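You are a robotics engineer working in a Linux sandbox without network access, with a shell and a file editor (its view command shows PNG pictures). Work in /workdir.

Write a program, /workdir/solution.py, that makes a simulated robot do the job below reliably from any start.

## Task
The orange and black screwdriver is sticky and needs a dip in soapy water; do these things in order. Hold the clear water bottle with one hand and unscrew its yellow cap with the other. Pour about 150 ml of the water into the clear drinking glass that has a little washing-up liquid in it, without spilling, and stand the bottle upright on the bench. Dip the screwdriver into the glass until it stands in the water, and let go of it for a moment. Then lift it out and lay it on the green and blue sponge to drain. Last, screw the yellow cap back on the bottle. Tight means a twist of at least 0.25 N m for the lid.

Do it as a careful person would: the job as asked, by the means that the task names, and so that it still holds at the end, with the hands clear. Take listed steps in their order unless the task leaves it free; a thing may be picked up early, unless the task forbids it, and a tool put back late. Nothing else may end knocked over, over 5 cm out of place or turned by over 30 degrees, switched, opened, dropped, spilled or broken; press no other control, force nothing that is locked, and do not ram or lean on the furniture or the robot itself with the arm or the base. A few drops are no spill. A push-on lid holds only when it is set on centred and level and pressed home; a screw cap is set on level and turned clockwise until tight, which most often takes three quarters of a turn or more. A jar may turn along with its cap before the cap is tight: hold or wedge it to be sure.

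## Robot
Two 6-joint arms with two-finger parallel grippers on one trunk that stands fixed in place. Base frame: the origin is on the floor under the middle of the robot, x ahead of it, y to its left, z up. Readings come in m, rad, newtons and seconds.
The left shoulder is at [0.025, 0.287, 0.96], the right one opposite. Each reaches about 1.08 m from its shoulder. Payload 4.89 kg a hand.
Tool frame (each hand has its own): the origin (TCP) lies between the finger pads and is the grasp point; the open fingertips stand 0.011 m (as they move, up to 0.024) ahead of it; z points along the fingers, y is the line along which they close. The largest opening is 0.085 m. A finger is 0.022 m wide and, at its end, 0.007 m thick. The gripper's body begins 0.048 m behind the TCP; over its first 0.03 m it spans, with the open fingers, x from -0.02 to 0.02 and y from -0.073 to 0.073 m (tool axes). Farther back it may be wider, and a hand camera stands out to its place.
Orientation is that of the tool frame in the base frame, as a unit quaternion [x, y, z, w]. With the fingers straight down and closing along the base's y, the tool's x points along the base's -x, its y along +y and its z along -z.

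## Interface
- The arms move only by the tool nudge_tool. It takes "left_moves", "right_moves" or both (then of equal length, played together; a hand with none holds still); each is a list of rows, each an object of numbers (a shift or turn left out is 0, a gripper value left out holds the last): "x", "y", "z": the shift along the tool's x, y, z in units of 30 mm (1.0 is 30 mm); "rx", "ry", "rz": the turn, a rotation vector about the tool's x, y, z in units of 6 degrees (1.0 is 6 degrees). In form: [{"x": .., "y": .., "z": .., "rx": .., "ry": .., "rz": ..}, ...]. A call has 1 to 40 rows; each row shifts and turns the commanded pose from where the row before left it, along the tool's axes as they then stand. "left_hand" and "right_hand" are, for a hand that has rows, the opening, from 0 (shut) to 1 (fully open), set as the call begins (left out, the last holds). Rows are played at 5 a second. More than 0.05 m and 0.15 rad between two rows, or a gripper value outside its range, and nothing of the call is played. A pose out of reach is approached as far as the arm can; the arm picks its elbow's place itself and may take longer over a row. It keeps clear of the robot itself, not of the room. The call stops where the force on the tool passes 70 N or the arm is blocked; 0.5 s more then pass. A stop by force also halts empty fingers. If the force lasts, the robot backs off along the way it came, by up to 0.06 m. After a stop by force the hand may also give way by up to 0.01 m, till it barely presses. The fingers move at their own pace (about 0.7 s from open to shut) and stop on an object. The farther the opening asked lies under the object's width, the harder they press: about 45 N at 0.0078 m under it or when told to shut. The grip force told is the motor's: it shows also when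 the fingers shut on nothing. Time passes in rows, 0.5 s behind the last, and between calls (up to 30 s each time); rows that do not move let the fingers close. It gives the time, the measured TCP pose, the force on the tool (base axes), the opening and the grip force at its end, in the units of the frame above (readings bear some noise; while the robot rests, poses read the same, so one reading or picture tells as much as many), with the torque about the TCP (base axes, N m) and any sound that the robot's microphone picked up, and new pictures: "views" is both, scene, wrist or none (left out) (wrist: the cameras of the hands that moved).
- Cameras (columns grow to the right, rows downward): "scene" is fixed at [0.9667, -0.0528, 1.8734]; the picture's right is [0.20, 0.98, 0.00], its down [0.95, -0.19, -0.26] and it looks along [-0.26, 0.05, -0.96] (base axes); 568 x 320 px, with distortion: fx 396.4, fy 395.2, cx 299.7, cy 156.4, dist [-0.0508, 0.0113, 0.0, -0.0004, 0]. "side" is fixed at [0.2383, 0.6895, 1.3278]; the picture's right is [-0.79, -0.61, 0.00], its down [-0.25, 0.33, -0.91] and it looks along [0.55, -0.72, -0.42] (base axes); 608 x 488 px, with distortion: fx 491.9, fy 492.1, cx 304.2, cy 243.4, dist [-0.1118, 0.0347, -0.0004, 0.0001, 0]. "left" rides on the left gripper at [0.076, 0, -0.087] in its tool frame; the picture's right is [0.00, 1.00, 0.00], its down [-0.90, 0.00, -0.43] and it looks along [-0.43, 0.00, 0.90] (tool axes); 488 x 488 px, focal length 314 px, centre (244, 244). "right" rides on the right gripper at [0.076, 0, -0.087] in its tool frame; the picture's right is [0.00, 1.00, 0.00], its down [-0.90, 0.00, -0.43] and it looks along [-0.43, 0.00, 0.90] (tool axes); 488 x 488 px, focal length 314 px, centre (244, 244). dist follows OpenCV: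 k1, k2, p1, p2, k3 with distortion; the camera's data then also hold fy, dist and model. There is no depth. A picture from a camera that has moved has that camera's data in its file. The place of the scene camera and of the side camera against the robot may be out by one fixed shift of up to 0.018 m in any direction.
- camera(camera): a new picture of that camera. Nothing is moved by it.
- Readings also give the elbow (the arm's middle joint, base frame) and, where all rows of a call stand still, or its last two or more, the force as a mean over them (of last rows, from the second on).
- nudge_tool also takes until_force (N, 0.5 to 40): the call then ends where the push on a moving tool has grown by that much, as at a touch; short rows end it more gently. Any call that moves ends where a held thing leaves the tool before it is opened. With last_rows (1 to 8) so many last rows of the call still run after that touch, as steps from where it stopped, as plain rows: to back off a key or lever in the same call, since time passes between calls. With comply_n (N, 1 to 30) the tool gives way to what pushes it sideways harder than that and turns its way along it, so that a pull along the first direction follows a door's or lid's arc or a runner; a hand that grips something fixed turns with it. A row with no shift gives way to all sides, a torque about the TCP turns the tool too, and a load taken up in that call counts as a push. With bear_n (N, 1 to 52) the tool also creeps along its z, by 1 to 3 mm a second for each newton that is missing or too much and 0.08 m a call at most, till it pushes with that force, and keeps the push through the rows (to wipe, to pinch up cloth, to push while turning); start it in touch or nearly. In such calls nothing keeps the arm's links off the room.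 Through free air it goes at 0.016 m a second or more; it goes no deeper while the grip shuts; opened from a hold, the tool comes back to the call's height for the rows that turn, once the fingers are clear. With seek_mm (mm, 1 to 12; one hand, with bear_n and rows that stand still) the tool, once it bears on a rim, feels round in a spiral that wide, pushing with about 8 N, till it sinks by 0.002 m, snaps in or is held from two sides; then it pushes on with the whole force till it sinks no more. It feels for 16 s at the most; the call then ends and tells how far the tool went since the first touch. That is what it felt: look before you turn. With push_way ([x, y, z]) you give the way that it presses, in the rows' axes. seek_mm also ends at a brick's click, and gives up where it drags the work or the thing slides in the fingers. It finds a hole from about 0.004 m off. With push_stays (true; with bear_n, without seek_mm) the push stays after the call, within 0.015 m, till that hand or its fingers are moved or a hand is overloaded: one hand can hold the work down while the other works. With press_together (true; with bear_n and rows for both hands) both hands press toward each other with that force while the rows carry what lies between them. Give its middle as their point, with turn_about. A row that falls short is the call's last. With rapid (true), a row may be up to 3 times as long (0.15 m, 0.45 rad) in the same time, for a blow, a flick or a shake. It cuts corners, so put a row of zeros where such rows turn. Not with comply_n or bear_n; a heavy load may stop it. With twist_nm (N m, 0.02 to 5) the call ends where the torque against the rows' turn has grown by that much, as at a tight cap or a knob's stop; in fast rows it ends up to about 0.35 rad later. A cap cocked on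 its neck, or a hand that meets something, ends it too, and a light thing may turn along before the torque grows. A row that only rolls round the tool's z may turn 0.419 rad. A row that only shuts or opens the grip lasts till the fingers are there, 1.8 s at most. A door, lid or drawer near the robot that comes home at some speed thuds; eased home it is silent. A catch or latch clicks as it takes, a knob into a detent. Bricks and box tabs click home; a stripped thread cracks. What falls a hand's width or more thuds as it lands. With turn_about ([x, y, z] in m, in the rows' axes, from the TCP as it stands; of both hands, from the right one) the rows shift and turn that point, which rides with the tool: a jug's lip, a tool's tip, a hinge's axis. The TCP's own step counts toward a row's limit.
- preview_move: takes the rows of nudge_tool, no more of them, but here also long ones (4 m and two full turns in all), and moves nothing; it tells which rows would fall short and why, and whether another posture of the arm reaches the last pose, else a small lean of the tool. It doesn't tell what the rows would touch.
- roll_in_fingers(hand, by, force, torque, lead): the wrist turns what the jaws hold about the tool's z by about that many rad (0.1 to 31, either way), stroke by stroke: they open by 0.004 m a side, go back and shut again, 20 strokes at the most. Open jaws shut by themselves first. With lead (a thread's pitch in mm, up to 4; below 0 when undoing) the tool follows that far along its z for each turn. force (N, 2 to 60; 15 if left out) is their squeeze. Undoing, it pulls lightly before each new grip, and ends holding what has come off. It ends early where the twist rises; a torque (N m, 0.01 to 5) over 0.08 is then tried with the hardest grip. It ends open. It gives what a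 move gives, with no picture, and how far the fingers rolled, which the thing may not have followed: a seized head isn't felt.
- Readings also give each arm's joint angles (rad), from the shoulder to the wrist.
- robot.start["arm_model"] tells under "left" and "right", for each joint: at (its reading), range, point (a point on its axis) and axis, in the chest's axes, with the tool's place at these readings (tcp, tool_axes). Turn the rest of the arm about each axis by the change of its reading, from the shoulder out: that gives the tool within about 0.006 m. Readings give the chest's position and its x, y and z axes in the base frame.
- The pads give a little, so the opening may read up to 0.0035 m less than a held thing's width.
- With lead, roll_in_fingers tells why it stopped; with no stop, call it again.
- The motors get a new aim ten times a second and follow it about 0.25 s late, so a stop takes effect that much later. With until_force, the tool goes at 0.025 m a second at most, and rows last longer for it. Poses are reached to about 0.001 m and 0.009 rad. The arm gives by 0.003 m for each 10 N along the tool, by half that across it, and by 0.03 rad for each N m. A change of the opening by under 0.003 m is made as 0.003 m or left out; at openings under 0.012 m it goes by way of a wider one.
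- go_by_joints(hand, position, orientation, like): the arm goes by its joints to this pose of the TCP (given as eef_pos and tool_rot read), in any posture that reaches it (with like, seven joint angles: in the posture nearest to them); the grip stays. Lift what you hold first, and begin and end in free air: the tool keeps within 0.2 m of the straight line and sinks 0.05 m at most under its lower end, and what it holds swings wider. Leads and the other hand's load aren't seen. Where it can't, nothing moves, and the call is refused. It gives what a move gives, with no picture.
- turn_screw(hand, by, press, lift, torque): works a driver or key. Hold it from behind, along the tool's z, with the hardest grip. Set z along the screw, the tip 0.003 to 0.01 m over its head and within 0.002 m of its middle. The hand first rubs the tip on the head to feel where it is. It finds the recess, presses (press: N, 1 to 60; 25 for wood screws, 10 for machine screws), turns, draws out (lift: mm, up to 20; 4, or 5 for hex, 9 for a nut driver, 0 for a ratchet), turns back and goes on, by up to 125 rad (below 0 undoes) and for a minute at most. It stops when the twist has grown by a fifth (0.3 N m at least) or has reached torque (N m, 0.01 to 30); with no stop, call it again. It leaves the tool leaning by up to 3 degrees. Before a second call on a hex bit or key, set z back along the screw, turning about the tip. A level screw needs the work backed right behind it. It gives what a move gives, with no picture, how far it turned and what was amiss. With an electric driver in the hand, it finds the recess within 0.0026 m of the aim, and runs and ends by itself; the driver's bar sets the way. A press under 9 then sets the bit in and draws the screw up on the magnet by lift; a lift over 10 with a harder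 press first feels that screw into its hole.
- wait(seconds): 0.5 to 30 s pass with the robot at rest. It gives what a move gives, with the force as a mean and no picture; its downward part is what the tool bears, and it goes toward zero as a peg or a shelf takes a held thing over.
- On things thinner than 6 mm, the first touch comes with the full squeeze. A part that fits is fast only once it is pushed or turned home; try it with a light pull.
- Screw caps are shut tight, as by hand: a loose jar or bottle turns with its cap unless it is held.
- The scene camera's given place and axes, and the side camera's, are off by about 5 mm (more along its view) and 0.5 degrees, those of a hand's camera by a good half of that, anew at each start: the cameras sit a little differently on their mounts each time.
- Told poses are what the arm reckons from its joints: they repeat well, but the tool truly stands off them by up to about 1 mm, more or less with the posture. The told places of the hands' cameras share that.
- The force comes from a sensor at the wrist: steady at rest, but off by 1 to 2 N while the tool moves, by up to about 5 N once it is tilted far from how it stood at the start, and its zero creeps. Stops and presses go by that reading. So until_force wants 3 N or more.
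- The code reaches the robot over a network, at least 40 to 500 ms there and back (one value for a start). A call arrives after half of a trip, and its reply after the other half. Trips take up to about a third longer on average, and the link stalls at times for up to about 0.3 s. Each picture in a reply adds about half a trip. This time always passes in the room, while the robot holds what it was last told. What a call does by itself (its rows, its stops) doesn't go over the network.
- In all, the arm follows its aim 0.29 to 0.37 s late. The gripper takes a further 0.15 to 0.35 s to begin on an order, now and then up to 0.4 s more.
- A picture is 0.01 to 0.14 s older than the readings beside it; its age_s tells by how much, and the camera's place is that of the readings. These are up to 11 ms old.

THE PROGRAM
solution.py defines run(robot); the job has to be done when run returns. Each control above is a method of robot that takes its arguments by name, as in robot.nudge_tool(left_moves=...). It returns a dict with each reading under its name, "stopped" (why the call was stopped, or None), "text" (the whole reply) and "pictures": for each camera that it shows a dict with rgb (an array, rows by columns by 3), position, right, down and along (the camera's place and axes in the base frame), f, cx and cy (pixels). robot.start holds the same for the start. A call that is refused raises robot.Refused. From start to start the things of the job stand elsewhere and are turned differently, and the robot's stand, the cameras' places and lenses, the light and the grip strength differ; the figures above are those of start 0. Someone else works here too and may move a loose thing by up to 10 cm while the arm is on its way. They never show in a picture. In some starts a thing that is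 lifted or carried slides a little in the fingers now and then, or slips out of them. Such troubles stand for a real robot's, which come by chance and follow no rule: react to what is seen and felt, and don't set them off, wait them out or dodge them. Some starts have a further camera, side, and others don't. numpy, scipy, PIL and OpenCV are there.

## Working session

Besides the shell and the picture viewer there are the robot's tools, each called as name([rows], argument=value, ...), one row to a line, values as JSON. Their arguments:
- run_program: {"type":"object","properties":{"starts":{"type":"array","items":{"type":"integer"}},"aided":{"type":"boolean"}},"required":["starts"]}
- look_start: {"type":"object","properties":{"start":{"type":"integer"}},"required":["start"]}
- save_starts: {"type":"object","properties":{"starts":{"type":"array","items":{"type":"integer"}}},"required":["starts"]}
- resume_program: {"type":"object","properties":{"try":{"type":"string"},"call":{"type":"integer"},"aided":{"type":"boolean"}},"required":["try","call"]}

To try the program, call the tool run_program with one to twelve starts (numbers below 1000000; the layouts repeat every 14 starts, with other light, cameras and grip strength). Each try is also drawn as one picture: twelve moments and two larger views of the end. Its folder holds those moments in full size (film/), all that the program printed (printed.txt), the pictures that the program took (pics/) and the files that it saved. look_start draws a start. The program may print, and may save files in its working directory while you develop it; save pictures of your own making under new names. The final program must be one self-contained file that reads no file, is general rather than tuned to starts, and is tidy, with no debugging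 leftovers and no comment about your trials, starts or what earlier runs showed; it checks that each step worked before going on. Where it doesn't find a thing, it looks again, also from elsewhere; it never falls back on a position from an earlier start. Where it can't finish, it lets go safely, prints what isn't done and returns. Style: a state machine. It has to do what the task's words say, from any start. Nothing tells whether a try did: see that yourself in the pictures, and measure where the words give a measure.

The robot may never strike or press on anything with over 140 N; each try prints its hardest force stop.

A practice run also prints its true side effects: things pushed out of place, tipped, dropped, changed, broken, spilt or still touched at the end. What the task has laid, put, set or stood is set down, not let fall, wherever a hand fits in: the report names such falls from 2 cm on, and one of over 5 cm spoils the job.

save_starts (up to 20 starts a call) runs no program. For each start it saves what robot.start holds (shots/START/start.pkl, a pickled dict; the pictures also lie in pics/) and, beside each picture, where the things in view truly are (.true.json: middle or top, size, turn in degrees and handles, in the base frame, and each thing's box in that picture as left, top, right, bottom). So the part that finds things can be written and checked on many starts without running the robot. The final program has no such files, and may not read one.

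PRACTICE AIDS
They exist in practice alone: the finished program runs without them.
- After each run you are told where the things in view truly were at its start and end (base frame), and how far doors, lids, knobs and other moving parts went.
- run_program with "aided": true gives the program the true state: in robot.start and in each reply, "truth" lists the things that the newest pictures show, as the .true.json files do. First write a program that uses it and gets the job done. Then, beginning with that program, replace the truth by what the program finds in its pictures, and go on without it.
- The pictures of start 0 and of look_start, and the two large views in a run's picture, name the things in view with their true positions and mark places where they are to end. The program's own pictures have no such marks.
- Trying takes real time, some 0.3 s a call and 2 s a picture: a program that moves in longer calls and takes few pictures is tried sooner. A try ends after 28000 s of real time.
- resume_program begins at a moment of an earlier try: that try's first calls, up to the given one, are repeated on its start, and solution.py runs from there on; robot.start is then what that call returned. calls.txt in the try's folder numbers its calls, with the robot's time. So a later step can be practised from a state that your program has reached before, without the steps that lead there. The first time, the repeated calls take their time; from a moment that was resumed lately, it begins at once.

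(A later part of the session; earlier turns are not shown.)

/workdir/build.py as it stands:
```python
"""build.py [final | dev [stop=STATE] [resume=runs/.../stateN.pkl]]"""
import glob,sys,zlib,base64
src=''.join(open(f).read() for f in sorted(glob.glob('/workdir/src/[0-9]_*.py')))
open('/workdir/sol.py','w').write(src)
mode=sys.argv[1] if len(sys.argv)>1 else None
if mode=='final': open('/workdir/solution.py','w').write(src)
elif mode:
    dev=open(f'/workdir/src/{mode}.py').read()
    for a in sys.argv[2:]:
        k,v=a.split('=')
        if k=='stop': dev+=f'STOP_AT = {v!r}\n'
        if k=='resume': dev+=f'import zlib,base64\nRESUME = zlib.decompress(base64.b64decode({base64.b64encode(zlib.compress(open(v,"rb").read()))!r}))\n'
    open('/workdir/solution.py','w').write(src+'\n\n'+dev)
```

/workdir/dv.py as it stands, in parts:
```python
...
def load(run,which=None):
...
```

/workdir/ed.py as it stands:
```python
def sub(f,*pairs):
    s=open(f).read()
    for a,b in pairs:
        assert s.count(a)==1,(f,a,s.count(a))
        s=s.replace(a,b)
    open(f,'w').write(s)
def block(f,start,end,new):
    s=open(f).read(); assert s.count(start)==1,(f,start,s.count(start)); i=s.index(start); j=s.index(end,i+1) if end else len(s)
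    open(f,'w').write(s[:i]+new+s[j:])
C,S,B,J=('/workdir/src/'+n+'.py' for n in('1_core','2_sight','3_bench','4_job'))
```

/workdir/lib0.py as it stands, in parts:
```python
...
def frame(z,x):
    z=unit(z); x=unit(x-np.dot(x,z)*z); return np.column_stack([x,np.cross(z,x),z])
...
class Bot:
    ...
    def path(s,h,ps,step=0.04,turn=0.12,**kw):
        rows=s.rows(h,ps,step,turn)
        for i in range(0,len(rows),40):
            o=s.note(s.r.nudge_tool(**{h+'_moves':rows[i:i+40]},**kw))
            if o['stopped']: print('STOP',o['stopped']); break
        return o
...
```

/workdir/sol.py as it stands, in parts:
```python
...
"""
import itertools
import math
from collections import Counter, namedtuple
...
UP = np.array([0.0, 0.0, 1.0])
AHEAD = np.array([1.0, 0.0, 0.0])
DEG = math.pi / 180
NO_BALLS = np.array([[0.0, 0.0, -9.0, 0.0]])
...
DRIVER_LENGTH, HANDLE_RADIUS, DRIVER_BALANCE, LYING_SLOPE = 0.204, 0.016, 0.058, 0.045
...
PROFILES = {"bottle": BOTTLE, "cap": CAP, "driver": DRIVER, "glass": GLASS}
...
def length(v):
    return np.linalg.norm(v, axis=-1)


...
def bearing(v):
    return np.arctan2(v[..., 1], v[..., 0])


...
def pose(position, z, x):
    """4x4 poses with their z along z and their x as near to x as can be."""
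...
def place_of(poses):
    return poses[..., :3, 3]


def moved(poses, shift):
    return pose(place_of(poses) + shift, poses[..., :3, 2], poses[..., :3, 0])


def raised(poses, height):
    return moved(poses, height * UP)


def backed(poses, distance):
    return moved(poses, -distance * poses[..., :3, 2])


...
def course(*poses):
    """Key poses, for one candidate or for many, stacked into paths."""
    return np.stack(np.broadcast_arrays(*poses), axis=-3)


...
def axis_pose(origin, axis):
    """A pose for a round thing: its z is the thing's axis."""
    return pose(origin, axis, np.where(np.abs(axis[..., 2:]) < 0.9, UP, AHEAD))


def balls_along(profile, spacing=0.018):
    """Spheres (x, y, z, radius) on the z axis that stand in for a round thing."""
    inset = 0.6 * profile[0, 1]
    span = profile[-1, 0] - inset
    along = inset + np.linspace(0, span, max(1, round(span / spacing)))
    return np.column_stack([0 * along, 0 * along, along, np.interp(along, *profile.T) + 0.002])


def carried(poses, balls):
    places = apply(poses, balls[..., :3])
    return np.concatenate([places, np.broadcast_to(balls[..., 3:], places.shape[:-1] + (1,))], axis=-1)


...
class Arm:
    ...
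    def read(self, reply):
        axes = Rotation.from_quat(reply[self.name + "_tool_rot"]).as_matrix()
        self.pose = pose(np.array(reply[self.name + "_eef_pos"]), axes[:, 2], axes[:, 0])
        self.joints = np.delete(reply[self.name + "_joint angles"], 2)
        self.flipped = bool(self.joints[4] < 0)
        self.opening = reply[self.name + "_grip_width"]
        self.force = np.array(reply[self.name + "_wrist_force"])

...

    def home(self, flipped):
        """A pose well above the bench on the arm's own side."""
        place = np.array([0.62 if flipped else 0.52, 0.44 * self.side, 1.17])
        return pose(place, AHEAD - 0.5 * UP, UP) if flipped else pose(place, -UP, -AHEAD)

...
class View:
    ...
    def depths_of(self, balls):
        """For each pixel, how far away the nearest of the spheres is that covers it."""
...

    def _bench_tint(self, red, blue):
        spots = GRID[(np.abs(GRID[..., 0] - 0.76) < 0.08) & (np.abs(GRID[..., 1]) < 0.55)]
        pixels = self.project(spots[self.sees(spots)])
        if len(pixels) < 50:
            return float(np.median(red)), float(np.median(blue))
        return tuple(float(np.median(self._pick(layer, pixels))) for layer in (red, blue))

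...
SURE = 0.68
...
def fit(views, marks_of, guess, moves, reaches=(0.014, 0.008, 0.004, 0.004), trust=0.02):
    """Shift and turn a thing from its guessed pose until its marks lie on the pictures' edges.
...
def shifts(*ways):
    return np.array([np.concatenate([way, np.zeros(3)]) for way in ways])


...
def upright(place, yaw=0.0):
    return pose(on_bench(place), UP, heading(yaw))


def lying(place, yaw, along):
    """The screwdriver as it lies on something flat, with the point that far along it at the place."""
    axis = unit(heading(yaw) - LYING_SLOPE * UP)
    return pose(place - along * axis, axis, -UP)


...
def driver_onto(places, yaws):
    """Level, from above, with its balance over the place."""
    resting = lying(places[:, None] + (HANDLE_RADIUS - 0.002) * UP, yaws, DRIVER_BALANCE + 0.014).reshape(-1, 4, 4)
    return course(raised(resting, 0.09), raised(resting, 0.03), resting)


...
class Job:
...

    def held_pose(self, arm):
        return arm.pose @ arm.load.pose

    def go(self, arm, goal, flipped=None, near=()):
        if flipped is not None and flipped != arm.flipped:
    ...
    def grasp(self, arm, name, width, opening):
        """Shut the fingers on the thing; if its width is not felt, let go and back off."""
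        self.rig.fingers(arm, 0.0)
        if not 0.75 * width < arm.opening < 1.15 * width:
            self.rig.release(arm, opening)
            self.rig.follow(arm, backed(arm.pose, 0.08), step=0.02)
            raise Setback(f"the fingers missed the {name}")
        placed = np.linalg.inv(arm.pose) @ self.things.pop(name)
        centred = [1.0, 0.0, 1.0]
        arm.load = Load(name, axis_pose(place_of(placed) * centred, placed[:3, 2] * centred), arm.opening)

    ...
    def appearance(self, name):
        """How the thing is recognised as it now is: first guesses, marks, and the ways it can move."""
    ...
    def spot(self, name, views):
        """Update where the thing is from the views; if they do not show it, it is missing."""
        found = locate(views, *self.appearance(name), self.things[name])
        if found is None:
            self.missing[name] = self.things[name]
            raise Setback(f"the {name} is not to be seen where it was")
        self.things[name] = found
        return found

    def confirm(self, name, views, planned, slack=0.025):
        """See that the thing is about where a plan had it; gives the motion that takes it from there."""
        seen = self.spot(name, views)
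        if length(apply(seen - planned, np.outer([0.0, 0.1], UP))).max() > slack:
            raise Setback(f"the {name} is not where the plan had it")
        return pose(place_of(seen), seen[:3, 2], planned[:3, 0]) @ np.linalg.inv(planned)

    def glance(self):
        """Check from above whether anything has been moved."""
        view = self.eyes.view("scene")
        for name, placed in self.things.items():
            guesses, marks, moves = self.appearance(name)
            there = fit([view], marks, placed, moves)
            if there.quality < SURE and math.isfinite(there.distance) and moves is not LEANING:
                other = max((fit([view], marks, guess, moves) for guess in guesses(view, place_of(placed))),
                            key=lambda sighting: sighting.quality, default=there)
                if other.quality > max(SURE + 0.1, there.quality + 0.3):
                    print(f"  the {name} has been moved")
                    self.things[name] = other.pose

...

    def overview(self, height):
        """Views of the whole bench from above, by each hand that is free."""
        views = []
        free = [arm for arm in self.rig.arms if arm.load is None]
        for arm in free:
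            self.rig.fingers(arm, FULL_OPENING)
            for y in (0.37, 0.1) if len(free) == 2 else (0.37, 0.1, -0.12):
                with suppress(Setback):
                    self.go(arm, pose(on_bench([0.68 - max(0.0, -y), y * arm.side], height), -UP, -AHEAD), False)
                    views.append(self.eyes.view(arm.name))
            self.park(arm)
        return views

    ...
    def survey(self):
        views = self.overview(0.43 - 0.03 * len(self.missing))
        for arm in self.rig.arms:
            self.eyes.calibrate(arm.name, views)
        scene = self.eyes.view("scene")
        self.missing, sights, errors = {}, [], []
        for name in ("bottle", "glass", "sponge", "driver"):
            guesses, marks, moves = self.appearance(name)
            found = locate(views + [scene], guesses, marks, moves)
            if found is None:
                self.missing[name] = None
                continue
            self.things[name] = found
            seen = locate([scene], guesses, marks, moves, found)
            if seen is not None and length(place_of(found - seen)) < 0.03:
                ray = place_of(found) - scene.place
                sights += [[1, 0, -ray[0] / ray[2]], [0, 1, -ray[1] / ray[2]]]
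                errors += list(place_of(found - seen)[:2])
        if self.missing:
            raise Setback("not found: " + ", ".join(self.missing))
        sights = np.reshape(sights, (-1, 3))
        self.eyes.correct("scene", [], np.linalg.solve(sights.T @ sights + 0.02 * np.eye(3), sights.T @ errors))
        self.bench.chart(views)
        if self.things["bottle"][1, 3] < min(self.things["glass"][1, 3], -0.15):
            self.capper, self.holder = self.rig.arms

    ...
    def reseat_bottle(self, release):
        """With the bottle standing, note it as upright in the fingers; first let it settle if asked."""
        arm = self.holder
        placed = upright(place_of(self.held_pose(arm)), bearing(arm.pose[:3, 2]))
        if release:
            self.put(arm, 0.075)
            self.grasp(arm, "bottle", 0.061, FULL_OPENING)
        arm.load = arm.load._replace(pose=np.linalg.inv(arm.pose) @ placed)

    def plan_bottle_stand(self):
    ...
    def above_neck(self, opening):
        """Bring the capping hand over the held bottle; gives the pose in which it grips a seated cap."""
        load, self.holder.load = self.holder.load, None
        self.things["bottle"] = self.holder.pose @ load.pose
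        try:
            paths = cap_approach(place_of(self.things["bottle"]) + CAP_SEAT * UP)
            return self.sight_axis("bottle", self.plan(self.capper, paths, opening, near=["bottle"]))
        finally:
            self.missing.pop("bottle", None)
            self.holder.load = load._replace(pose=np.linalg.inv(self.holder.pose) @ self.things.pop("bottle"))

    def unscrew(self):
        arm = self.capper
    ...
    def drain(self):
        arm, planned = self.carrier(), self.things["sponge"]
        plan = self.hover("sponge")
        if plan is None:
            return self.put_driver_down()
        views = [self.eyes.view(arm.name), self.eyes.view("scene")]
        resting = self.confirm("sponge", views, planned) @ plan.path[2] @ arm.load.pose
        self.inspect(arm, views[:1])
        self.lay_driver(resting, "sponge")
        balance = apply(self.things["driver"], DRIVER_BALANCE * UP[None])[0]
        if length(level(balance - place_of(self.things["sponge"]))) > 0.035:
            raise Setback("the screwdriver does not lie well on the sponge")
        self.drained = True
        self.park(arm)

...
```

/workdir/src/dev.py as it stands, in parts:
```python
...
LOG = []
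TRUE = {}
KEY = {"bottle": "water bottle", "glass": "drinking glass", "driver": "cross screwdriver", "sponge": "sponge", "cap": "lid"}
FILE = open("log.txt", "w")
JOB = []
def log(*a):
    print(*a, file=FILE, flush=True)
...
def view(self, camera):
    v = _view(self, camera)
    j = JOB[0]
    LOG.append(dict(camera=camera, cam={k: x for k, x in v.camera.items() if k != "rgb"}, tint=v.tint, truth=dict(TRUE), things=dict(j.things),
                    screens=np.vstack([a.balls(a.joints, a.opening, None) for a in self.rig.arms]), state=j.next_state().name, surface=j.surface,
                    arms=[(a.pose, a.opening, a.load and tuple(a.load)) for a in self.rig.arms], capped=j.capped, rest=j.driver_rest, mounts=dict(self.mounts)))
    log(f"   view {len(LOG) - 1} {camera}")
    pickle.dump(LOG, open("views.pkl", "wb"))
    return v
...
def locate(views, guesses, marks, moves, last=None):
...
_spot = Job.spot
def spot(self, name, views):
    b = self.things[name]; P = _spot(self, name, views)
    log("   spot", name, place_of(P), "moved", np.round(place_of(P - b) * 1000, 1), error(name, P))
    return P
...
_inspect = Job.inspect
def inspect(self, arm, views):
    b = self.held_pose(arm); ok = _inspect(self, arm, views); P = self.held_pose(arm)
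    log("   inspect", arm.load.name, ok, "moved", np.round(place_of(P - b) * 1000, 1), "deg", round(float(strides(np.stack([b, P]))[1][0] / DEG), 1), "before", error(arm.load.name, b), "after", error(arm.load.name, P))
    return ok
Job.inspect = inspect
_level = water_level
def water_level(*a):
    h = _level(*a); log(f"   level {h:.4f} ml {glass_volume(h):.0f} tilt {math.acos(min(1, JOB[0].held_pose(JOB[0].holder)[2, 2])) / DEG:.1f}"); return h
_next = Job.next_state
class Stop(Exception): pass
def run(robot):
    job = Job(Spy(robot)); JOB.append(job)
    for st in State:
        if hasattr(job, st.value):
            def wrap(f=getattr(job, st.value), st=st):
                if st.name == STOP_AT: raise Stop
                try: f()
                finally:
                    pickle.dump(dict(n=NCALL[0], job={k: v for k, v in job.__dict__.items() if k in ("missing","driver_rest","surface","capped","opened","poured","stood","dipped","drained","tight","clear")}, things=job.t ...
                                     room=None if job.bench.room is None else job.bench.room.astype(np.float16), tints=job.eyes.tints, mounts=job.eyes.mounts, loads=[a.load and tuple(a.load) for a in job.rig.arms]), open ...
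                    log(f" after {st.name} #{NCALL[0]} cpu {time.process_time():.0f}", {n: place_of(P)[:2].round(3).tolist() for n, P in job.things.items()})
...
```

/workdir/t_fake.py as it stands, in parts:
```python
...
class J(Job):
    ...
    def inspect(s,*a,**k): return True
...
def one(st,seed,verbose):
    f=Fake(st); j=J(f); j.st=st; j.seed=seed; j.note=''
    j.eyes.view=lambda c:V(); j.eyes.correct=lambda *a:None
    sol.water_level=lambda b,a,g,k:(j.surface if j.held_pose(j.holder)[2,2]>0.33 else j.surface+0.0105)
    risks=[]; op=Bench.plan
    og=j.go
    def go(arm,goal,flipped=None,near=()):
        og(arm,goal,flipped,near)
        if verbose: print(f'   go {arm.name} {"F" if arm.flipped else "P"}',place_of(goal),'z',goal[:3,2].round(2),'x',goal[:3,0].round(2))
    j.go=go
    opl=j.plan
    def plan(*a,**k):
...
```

```bash
cd /workdir && cat > e1.py <<'E'
from ed import *
sub(C,("import itertools\n","import copy\nimport itertools\n"),
('''    def home(self, flipped):''','''    def held_pose(self):
        return self.pose @ self.load.pose

    def note_grip(self, placed):
        """Record how the held thing sits in the fingers, given its pose in the base frame."""
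        local = np.linalg.inv(self.pose) @ placed
        self.load = self.load._replace(pose=axis_pose(place_of(local), local[:3, 2]))

    def home(self, flipped):'''))
sub(S,('''    def _bench_tint(self''','''    def screened(self, balls):
        """The same view, in which these spheres too hide what lies behind them."""
        view = copy.copy(self)
        view.screen = np.minimum(self.screen, self.depths_of(balls))
        return view

    def _bench_tint(self'''))
sub(B,('''    """Level, from above, with its balance over the place."""
    resting = lying(places[:, None] + (HANDLE_RADIUS - 0.002) * UP, yaws, DRIVER_BALANCE + 0.014).reshape(-1, 4, 4)
    return course(raised(resting, 0.09), raised(resting, 0.03), resting)
''','''    """Level, with its balance over the place; first aside, from where the hand's camera sees the place."""
    resting = lying(places[:, None] + (HANDLE_RADIUS - 0.002) * UP, yaws, DRIVER_BALANCE + 0.014).reshape(-1, 4, 4)
    aside = moved(resting, np.array([0.07, -0.07])[:, None, None] * resting[:, :3, 1] + 0.11 * UP)
    return course(aside, raised(resting, 0.035), resting).reshape(-1, 3, 4, 4)
'''))
s=open(J).read()
import re
s=s.replace('''    def held_pose(self, arm):
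        return arm.pose @ arm.load.pose

''','')
s=re.sub(r"self\.held_pose\(([\w.]+)\)",r"\1.held_pose()",s)
open(J,'w').write(s)
sub(J,
('''        placed = np.linalg.inv(arm.pose) @ self.things.pop(name)
''','''        placed = np.linalg.inv(arm.pose) @ self.things.pop(name)
'''),
('''        arm.load = arm.load._replace(pose=np.linalg.inv(arm.pose) @ placed)
''','''        arm.note_grip(placed)
'''),
("upright(place_of(arm.held_pose()), bearing(arm.pose[:3, 2]))","upright(place_of(arm.held_pose()))"),
('''            self.holder.load = load._replace(pose=np.linalg.inv(self.holder.pose) @ self.things.pop("bottle"))
''','''            self.holder.load = load
            self.holder.note_grip(self.things.pop("bottle"))
'''),
('''        found = locate(views, *self.appearance(name), self.things[name])
''','''        found = locate(self.past_others(name, views), *self.appearance(name), self.things[name])
'''),
('''    def spot(self, name, views):''','''    def past_others(self, name, views):
        """The views without those parts in which the screwdriver or a held thing may hide the named thing."""
        others = {arm.load.name: arm.held_pose() for arm in self.rig.arms if arm.load is not None}
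        if name != "driver" and "driver" in self.things:
            others["driver"] = self.things["driver"]
        balls = np.vstack([NO_BALLS] + [carried(placed, balls_along(PROFILES[other], 0.008)) for other, placed in others.items()])
        return [view.screened(balls) for view in views]

    def spot(self, name, views):'''),
('''        view = self.eyes.view("scene")
        for name, placed in self.things.items():
            guesses, marks, moves = self.appearance(name)
''','''        scene = self.eyes.view("scene")
        for name, placed in self.things.items():
            guesses, marks, moves = self.appearance(name)
            view, = self.past_others(name, [scene])
'''),
)
block(J,"    def inspect(self","    def overview",'''    def inspect(self, arm, views):
        """Update how the held thing sits in the fingers, where it may have slid or swung; tells if it was seen."""
        name, (ahead, across, along) = arm.load.name, arm.pose[:3, :3].T
        placed, marks = arm.held_pose(), self.appearance(name)[1]
        moves, angles = shifts(ahead, 0.5 * along), [0.0]
        if name == "driver":
            swing = 10 * np.concatenate([np.cross(across, place_of(placed - arm.pose)), across])
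            moves, angles = np.vstack([moves, swing]), [0.0, -0.25, 0.25, -0.5, 0.5]
        sighting = fit(views, marks, placed, moves)
        if sighting.quality < SURE:
            for slide, angle in itertools.product((0, -0.018, 0.018), angles):
                slip = pose(np.zeros(3), np.array([math.sin(angle), 0.0, math.cos(angle)]), AHEAD)
                other = fit(views, marks, backed(arm.pose @ slip @ arm.load.pose, slide), moves)
                sighting = max(sighting, other, key=lambda each: each.quality)
        seen = sighting.quality > SURE - 0.1
        if seen and (name == "driver" or length(place_of(sighting.pose - placed)) > 0.004):
            arm.note_grip(sighting.pose)
        return seen

''')
sub(J,('''        views = [self.eyes.view(arm.name), self.eyes.view("scene")]
        resting = self.confirm("sponge", views, planned) @ plan.path[2] @ arm.load.pose
        self.inspect(arm, views[:1])
''','''        views = [self.eyes.view(arm.name)]
        resting = self.confirm("sponge", views, planned) @ plan.path[2] @ arm.load.pose
        self.inspect(arm, views)
'''))
s=open('/workdir/src/dev.py').read()
s=s.replace("self.held_pose(arm)","arm.held_pose()").replace("JOB[0].held_pose(JOB[0].holder)","JOB[0].holder.held_pose()")
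open('/workdir/src/dev.py','w').write(s)
s=open('/workdir/t_fake.py').read().replace("j.held_pose(j.holder)","j.holder.held_pose()")
open('/workdir/t_fake.py','w').write(s)
E
python3 e1.py && python3 build.py && nproc && (for p in 0 1 2 3; do python3 t_fake.py -p $p > v/fake$p.txt 2>&1 & done; wait; cat v/fake[0-3].txt | cut -c1-200)
```

```text
2
0  OK t317 cpu17 HOLD0.6 HOLD0.1 PUT_0.3 POUR2.2 POUR0.2 [gl rP b0- 0.2+0.2] DIP0.1 [sp lP b25+ 0.8+0.4] TAKE0.0 HOLD0.6 HOLD0.1
1  OK t325 cpu24 HOLD0.8 HOLD0.1 PUT_0.3 POUR1.6 POUR0.4 [gl rP b0+ 0.3+0.1] DIP0.3 [sp rP b25- 0.4+0.4] TAKE0.2 HOLD0.3 HOLD0.1
2  OK t308 cpu25 HOLD0.7 HOLD0.4 PUT_0.2 POUR1.5 POUR0.1 [gl rP b0- 0.2+0.2] DIP0.4 [sp rP b25- 0.4+0.3] TAKE0.1 HOLD0.6 HOLD0.3
3  OK t314 cpu20 HOLD0.6 HOLD0.1 PUT_0.2 POUR2.1 POUR0.8 [gl rP b0+ 0.3+0.1] DIP0.5 [sp lP b0+ 0.3+0.2] TAKE0.1 HOLD0.7 HOLD0.1
4  OK t304 cpu16 HOLD0.7 HOLD0.1 PUT_0.3 POUR1.8 POUR0.8 [gl rP b0+ 0.3+0.1] DIP0.4 [sp lP b0+ 0.7+0.3] TAKE0.0 HOLD0.6 HOLD0.5
5  OK t315 cpu14 HOLD0.6 HOLD0.1 PUT_0.3 POUR2.2 POUR0.2 [gl rP b0+ 0.3+0.1] DIP0.3 [sp lP b25+ 1.1+0.3] TAKE0.1 HOLD0.6 HOLD0.1
6  OK t319 cpu17 HOLD0.7 HOLD0.1 PUT_0.2 POUR1.7 POUR0.4 [gl rP b0+ 0.2+0.1] DIP0.5 [sp lP b0+ 0.6+0.4] TAKE0.3 HOLD0.7 HOLD0.1
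7  OK t324 cpu19 HOLD0.6 HOLD0.1 PUT_0.2 POUR1.8 POUR0.8 [gl rP b0+ 0.3+0.1] DIP0.5 [sp lP b0+ 0.3+0.2] TAKE0.1 HOLD0.7 HOLD0.1
8  OK t325 cpu19 HOLD0.6 HOLD0.2 PUT_0.1 POUR2.2 POUR0.4 [gl rP b-25- 1.4+1.8] DIP0.3 [sp lP b0+ 1.0+0.8] TAKE0.0 HOLD0.7 HOLD0.0
9  OK t316 cpu19 HOLD0.6 HOLD0.1 PUT_0.2 POUR1.8 POUR0.6 [gl rP b0- 0.2+0.3] DIP0.1 [sp lP b25+ 0.8+0.4] TAKE0.0 HOLD0.6 HOLD0.1
10  OK t324 cpu21 HOLD0.7 HOLD0.1 PUT_0.3 POUR1.5 POUR0.2 [gl rP b0+ 0.3+0.1] DIP0.5 [sp lP b0+ 0.3+0.3] TAKE0.0 HOLD0.8 HOLD0.1
11  OK t295 cpu15 HOLD0.6 HOLD0.2 PUT_0.3 POUR1.9 POUR0.7 [gl rP b0+ 0.3+0.1] DIP0.3 [sp lF b25+ 0.5+0.2] TAKE0.1 HOLD0.3 HOLD0.1
12  OK t330 cpu20 HOLD0.6 HOLD0.1 PUT_0.1 POUR1.7 POUR0.7 [gl rP b0+ 0.5+0.1] DIP0.3 [sp lP b0+ 0.6+0.4] TAKE0.1 HOLD0.6 HOLD0.1
13  OK t302 cpu16 HOLD0.6 HOLD0.1 PUT_0.1 POUR1.6 POUR0.2 [gl rP b0- 0.3+0.1] DIP0.3 [sp rP b25- 0.4+0.3] TAKE1.8 HOLD0.3 HOLD0.1
0 glass->[ 0.85 -0.17] OK t314 cpu19 HOLD0.6 HOLD0.1 PUT_0.3 POUR1.8 POUR0.9 [gl rP b0- 0.2+0.3] DIP0.1 [sp lP b25+ 0.8+0.4] TAKE0.0 HOLD0.6 HOLD0.1
1 sponge->[0.61 0.35] OK t324 cpu23 HOLD1.9 HOLD0.1 PUT_0.3 POUR1.6 POUR0.4 [gl rP b0+ 0.3+0.1] DIP0.3 [sp rP b25- 0.4+0.3] TAKE0.2 HOLD0.3 HOLD0.1
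2 driver->[ 0.71 -0.27] OK t308 cpu25 HOLD0.7 HOLD0.4 PUT_0.1 POUR1.5 POUR0.1 [gl rP b0- 0.2+0.2] DIP0.4 [sp rP b25- 0.4+0.3] TAKE0.1 HOLD0.6 HOLD0.3
3 bottle->[0.64 0.16] OK t315 cpu20 HOLD0.6 HOLD0.1 PUT_0.2 POUR2.1 POUR0.8 [gl rP b0+ 0.3+0.1] DIP0.5 [sp lP b0+ 0.3+0.2] TAKE0.1 HOLD0.7 HOLD0.1
4 glass->[ 0.8  -0.08] OK t309 cpu16 HOLD0.7 HOLD0.1 PUT_0.3 POUR1.8 POUR0.8 [gl rP b0+ 0.3+0.1] DIP0.5 [sp lP b0+ 0.3+0.2] TAKE0.0 HOLD0.7 HOLD0.1
5 sponge->[0.72 0.28] OK t308 cpu14 HOLD0.7 HOLD0.1 PUT_0.3 POUR2.2 POUR0.2 [gl rP b0+ 0.3+0.1] DIP0.2 [sp rP b25+ 0.4+0.4] TAKE0.1 HOLD0.3 HOLD0.1
6 driver->[ 0.79 -0.4 ] OK t319 cpu17 HOLD0.7 HOLD0.1 PUT_0.3 POUR1.7 POUR0.4 [gl rP b0+ 0.2+0.1] DIP0.5 [sp lP b0+ 0.6+0.4] TAKE0.3 HOLD0.7 HOLD0.1
7 bottle->[0.74 0.23] OK t323 cpu19 HOLD0.6 HOLD0.1 PUT_0.2 POUR1.8 POUR0.8 [gl rP b0+ 0.3+0.1] DIP0.5 [sp lP b0+ 0.3+0.2] TAKE0.1 HOLD0.7 HOLD0.1
8 glass->[ 0.7 -0.2] OK t314 cpu18 HOLD0.6 HOLD0.2 PUT_0.1 POUR2.1 POUR0.2 [gl rP b0+ 1.3+0.1] DIP0.5 [sp lP b0+ 0.3+0.7] TAKE0.0 HOLD0.7 HOLD0.0
9 sponge->[0.72 0.24] OK t305 cpu19 HOLD0.7 HOLD0.1 PUT_0.2 POUR1.8 POUR0.6 [gl rP b0- 0.2+0.2] DIP0.1 [sp rP b25- 0.4+0.3] TAKE0.0 HOLD0.3 HOLD0.1
10 driver->[ 0.77 -0.3 ] OK t313 cpu20 HOLD0.7 HOLD0.1 PUT_0.2 POUR1.5 POUR0.2 [gl rP b0+ 0.3+0.1] DIP0.2 [sp rP b0- 0.3+0.3] TAKE0.0 HOLD0.5 HOLD0.1
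11 bottle->[0.74 0.15] OK t301 cpu16 HOLD0.6 HOLD0.1 PUT_0.3 POUR1.9 POUR0.7 [gl rP b0+ 0.3+0.1] DIP0.3 [sp lF b25+ 0.5+0.2] TAKE0.1 HOLD0.3 HOLD0.1
12 glass->[0.85 0.15] OK t343 cpu18 HOLD0.6 HOLD0.1 PUT_0.1 POUR2.1 POUR1.0 [gl rP b0+ 0.5+0.1] DIP0.4 [sp lP b0+ 0.6+0.4] TAKE0.9 HOLD0.7 HOLD0.1
13 sponge->[0.69 0.41] OK t318 cpu17 HOLD0.6 HOLD0.1 PUT_0.1 POUR1.6 POUR0.2 [gl rP b0- 0.3+0.1] DIP0.6 [sp lP b0+ 0.6+0.3] TAKE0.1 HOLD1.0 HOLD0.1
0 sponge->[0.83 0.29] OK t317 cpu18 HOLD0.6 HOLD0.1 PUT_0.3 POUR2.2 POUR0.2 [gl rP b0- 0.2+0.2] DIP0.1 [sp lP b25+ 0.8+0.4] TAKE0.0 HOLD0.6 HOLD0.1
1 driver->[ 0.8 -0.2] OK t319 cpu23 HOLD0.8 HOLD0.1 PUT_0.4 POUR1.6 POUR0.4 [gl rP b0+ 0.3+0.1] DIP0.2 [sp rP b25- 0.4+0.4] TAKE0.0 HOLD0.3 HOLD0.1
2 bottle->[0.71 0.1 ] OK t307 cpu24 HOLD0.6 HOLD0.2 PUT_0.2 POUR1.5 POUR0.1 [gl rP b0- 0.2+0.2] DIP0.4 [sp rP b25- 0.4+0.3] TAKE0.1 HOLD0.4 HOLD0.2
3 glass->[ 0.77 -0.05] OK t317 cpu20 HOLD0.6 HOLD0.1 PUT_0.2 POUR1.7 POUR0.4 [gl rP b0+ 0.3+0.1] DIP0.5 [sp lP b0+ 0.6+0.3] TAKE0.1 HOLD0.7 HOLD0.1
4 sponge->[0.68 0.33] OK t291 cpu17 HOLD0.7 HOLD0.1 PUT_0.3 POUR1.8 POUR0.8 [gl rP b0+ 0.3+0.1] DIP0.4 [sp rP b25+ 0.4+0.4] TAKE0.0 HOLD0.3 HOLD0.5
5 driver->[ 0.82 -0.6 ] OK t315 cpu15 HOLD0.6 HOLD0.1 PUT_0.3 POUR2.2 POUR0.2 [gl rP b0+ 0.2+0.1] DIP0.3 [sp lP b25+ 1.1+0.3] TAKE0.1 HOLD0.6 HOLD0.1
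6 bottle->[0.67 0.17] OK t318 cpu18 HOLD0.6 HOLD0.6 PUT_0.2 POUR1.7 POUR0.4 [gl rP b0+ 0.2+0.1] DIP0.5 [sp lP b0+ 0.6+0.4] TAKE0.3 HOLD0.7 HOLD0.1
7 glass->[0.77 0.06] OK t330 cpu20 HOLD0.6 HOLD0.1 PUT_0.1 POUR1.8 POUR0.7 [gl rP b0+ 0.3+0.1] DIP0.3 [sp lP b0+ 0.6+0.3] TAKE0.1 HOLD0.7 HOLD0.1
8 sponge->[0.78 0.48] OK t325 cpu18 HOLD0.6 HOLD0.2 PUT_0.1 POUR2.2 POUR0.4 [gl rP b-25- 1.4+1.8] DIP0.3 [sp lP b0+ 1.0+0.5] TAKE0.0 HOLD0.7 HOLD0.0
9 driver->[ 0.63 -0.25] OK t318 cpu20 HOLD0.6 HOLD0.1 PUT_0.1 POUR1.8 POUR0.6 [gl rP b0- 0.3+0.2] DIP0.1 [sp lP b0+ 0.7+0.4] TAKE0.0 HOLD0.6 HOLD0.6
10 bottle->[0.66 0.15] OK t317 cpu20 HOLD0.6 HOLD0.1 PUT_0.3 POUR1.6 POUR0.2 [gl rP b0+ 0.3+0.1] DIP0.5 [sp lP b0+ 0.3+0.3] TAKE0.0 HOLD0.8 HOLD0.1
11 glass->[ 0.78 -0.06] OK t306 cpu16 HOLD0.6 HOLD0.2 PUT_0.3 POUR1.6 POUR0.5 [gl rP b0+ 0.3+0.1] DIP0.3 [sp lF b25+ 0.4+0.2] TAKE0.1 HOLD0.3 HOLD0.1
12 sponge->[0.82 0.34] OK t329 cpu20 HOLD0.6 HOLD0.1 PUT_0.1 POUR1.8 POUR0.7 [gl rP b0+ 0.5+0.1] DIP0.3 [sp lP b0+ 0.6+0.3] TAKE0.1 HOLD0.6 HOLD0.1
13 driver->[ 0.74 -0.61] OK t303 cpu15 HOLD0.6 HOLD0.1 PUT_0.1 POUR1.6 POUR0.2 [gl rP b0+ 0.2+0.1] DIP0.2 [sp rP b25- 0.4+0.3] TAKE1.8 HOLD0.3 HOLD0.1
0 driver->[ 0.68 -0.47] OK t321 cpu19 HOLD0.6 HOLD0.1 PUT_0.5 POUR2.2 POUR0.2 [gl rP b25- 0.4+0.1] DIP1.1 [sp lP b25+ 0.4+0.3] TAKE0.1 HOLD0.9 HOLD0.1
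1 bottle->[0.76 0.41] OK t326 cpu23 HOLD0.8 HOLD0.1 PUT_0.3 POUR1.6 POUR0.4 [gl rP b0+ 0.3+0.1] DIP0.3 [sp rP b25- 0.4+0.4] TAKE0.2 HOLD0.3 HOLD0.1
2 glass->[ 0.71 -0.11] OK t293 cpu23 HOLD0.6 HOLD0.4 PUT_0.2 POUR1.5 POUR0.2 [gl rP b0- 0.2+0.2] DIP0.2 [sp rP b25- 0.4+0.3] TAKE0.1 HOLD0.3 HOLD0.2
3 sponge->[0.78 0.44] OK t315 cpu21 HOLD0.6 HOLD0.1 PUT_0.2 POUR2.1 POUR0.8 [gl rP b0+ 0.3+0.1] DIP0.5 [sp lP b0+ 0.3+0.4] TAKE0.1 HOLD0.7 HOLD0.1
4 driver->[ 0.78 -0.37] OK t319 cpu17 HOLD0.7 HOLD0.1 PUT_0.3 POUR2.0 POUR0.8 [gl rP b0+ 0.3+0.1] DIP0.7 [sp lP b0+ 0.3+0.2] TAKE0.1 HOLD0.7 HOLD0.1
5 bottle->[0.85 0.03] OK t312 cpu14 HOLD0.7 HOLD0.1 PUT_0.3 POUR2.2 POUR0.2 [gl rP b0+ 0.3+0.1] DIP0.3 [sp lP b25+ 1.1+0.3] TAKE0.1 HOLD0.6 HOLD0.1
6 glass->[ 0.82 -0.01] OK t316 cpu17 HOLD0.7 HOLD0.1 PUT_0.2 POUR2.0 POUR0.9 [gl rP b0+ 0.3+0.2] DIP0.5 [sp lP b0+ 0.3+0.3] TAKE0.7 HOLD0.7 HOLD0.1
7 sponge->[0.66 0.42] OK t325 cpu20 HOLD0.7 HOLD0.1 PUT_0.2 POUR1.8 POUR0.8 [gl rP b0+ 0.3+0.1] DIP0.5 [sp lP b0+ 0.3+0.2] TAKE0.1 HOLD0.7 HOLD0.1
8 driver->[ 0.79 -0.04] OK t312 cpu17 HOLD0.6 HOLD0.2 PUT_0.1 POUR2.2 POUR0.2 [gl rP b0+ 0.3+0.1] DIP0.5 [sp lP b0+ 0.3+0.7] TAKE0.0 HOLD0.7 HOLD0.1
9 bottle->[0.78 0.13] OK t318 cpu19 HOLD0.6 HOLD0.1 PUT_0.2 POUR1.8 POUR0.6 [gl rP b0- 0.2+0.3] DIP0.1 [sp lP b25+ 0.8+0.4] TAKE0.0 HOLD0.6 HOLD0.1
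10 glass->[ 0.68 -0.16] OK t315 cpu22 HOLD0.7 HOLD0.1 PUT_0.3 POUR1.8 POUR0.1 [gl rP b0- 0.2+0.1] DIP0.3 [sp rP b0- 0.3+0.3] TAKE0.0 HOLD2.2 HOLD0.1
11 sponge->[0.74 0.42] OK t295 cpu15 HOLD0.6 HOLD0.2 PUT_0.3 POUR1.9 POUR0.7 [gl rP b0+ 0.3+0.1] DIP0.3 [sp lF b25+ 0.5+0.3] TAKE0.1 HOLD0.3 HOLD0.1
12 driver->[ 0.75 -0.38] OK t331 cpu19 HOLD0.6 HOLD0.1 PUT_0.1 POUR1.7 POUR0.7 [gl rP b0+ 0.3+0.1] DIP0.3 [sp lP b0+ 0.6+0.4] TAKE0.1 HOLD0.7 HOLD0.1
13 bottle->[ 0.67 -0.02] OK t298 cpu18 HOLD0.6 HOLD0.1 PUT_0.4 POUR1.5 POUR0.2 [gl rP b0- 0.3+0.1] DIP0.3 [sp rP b25- 0.4+0.3] TAKE0.1 HOLD0.3 HOLD0.1
```

```bash
cd /workdir && cat > e2.py <<'E'
from ed import *
sub('/workdir/src/dev.py',('''    log(f"   view {len(LOG) - 1} {camera}")
''','''    off = []
    for n, P, held in [(n, P, 0) for n, P in j.things.items()] + [(a.load.name, a.held_pose(), 1) for a in self.rig.arms if a.load]:
        t = TRUE.get(KEY[n])
        if t:
            d = place_of(P) + MID[n] * P[:3, 2] - t["centre"]
            if length(d) > (0.004 if held else 0.008): off.append(f"OFF {'held ' * held}{n} {np.round(d * 1000)} tilt {t.get('tilt')} vs {math.acos(min(1, abs(P[2, 2]))) / DEG:.0f}")
    log(f"   view {len(LOG) - 1} {camera}", *off)
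'''),
('''FILE = open(''','''MID = {"bottle": 0.1065, "glass": 0.055, "driver": 0.102, "sponge": 0.016, "cap": 0.0065}
FILE = open('''))
E
python3 e2.py && python3 build.py dev
```

```text
(no output)
```

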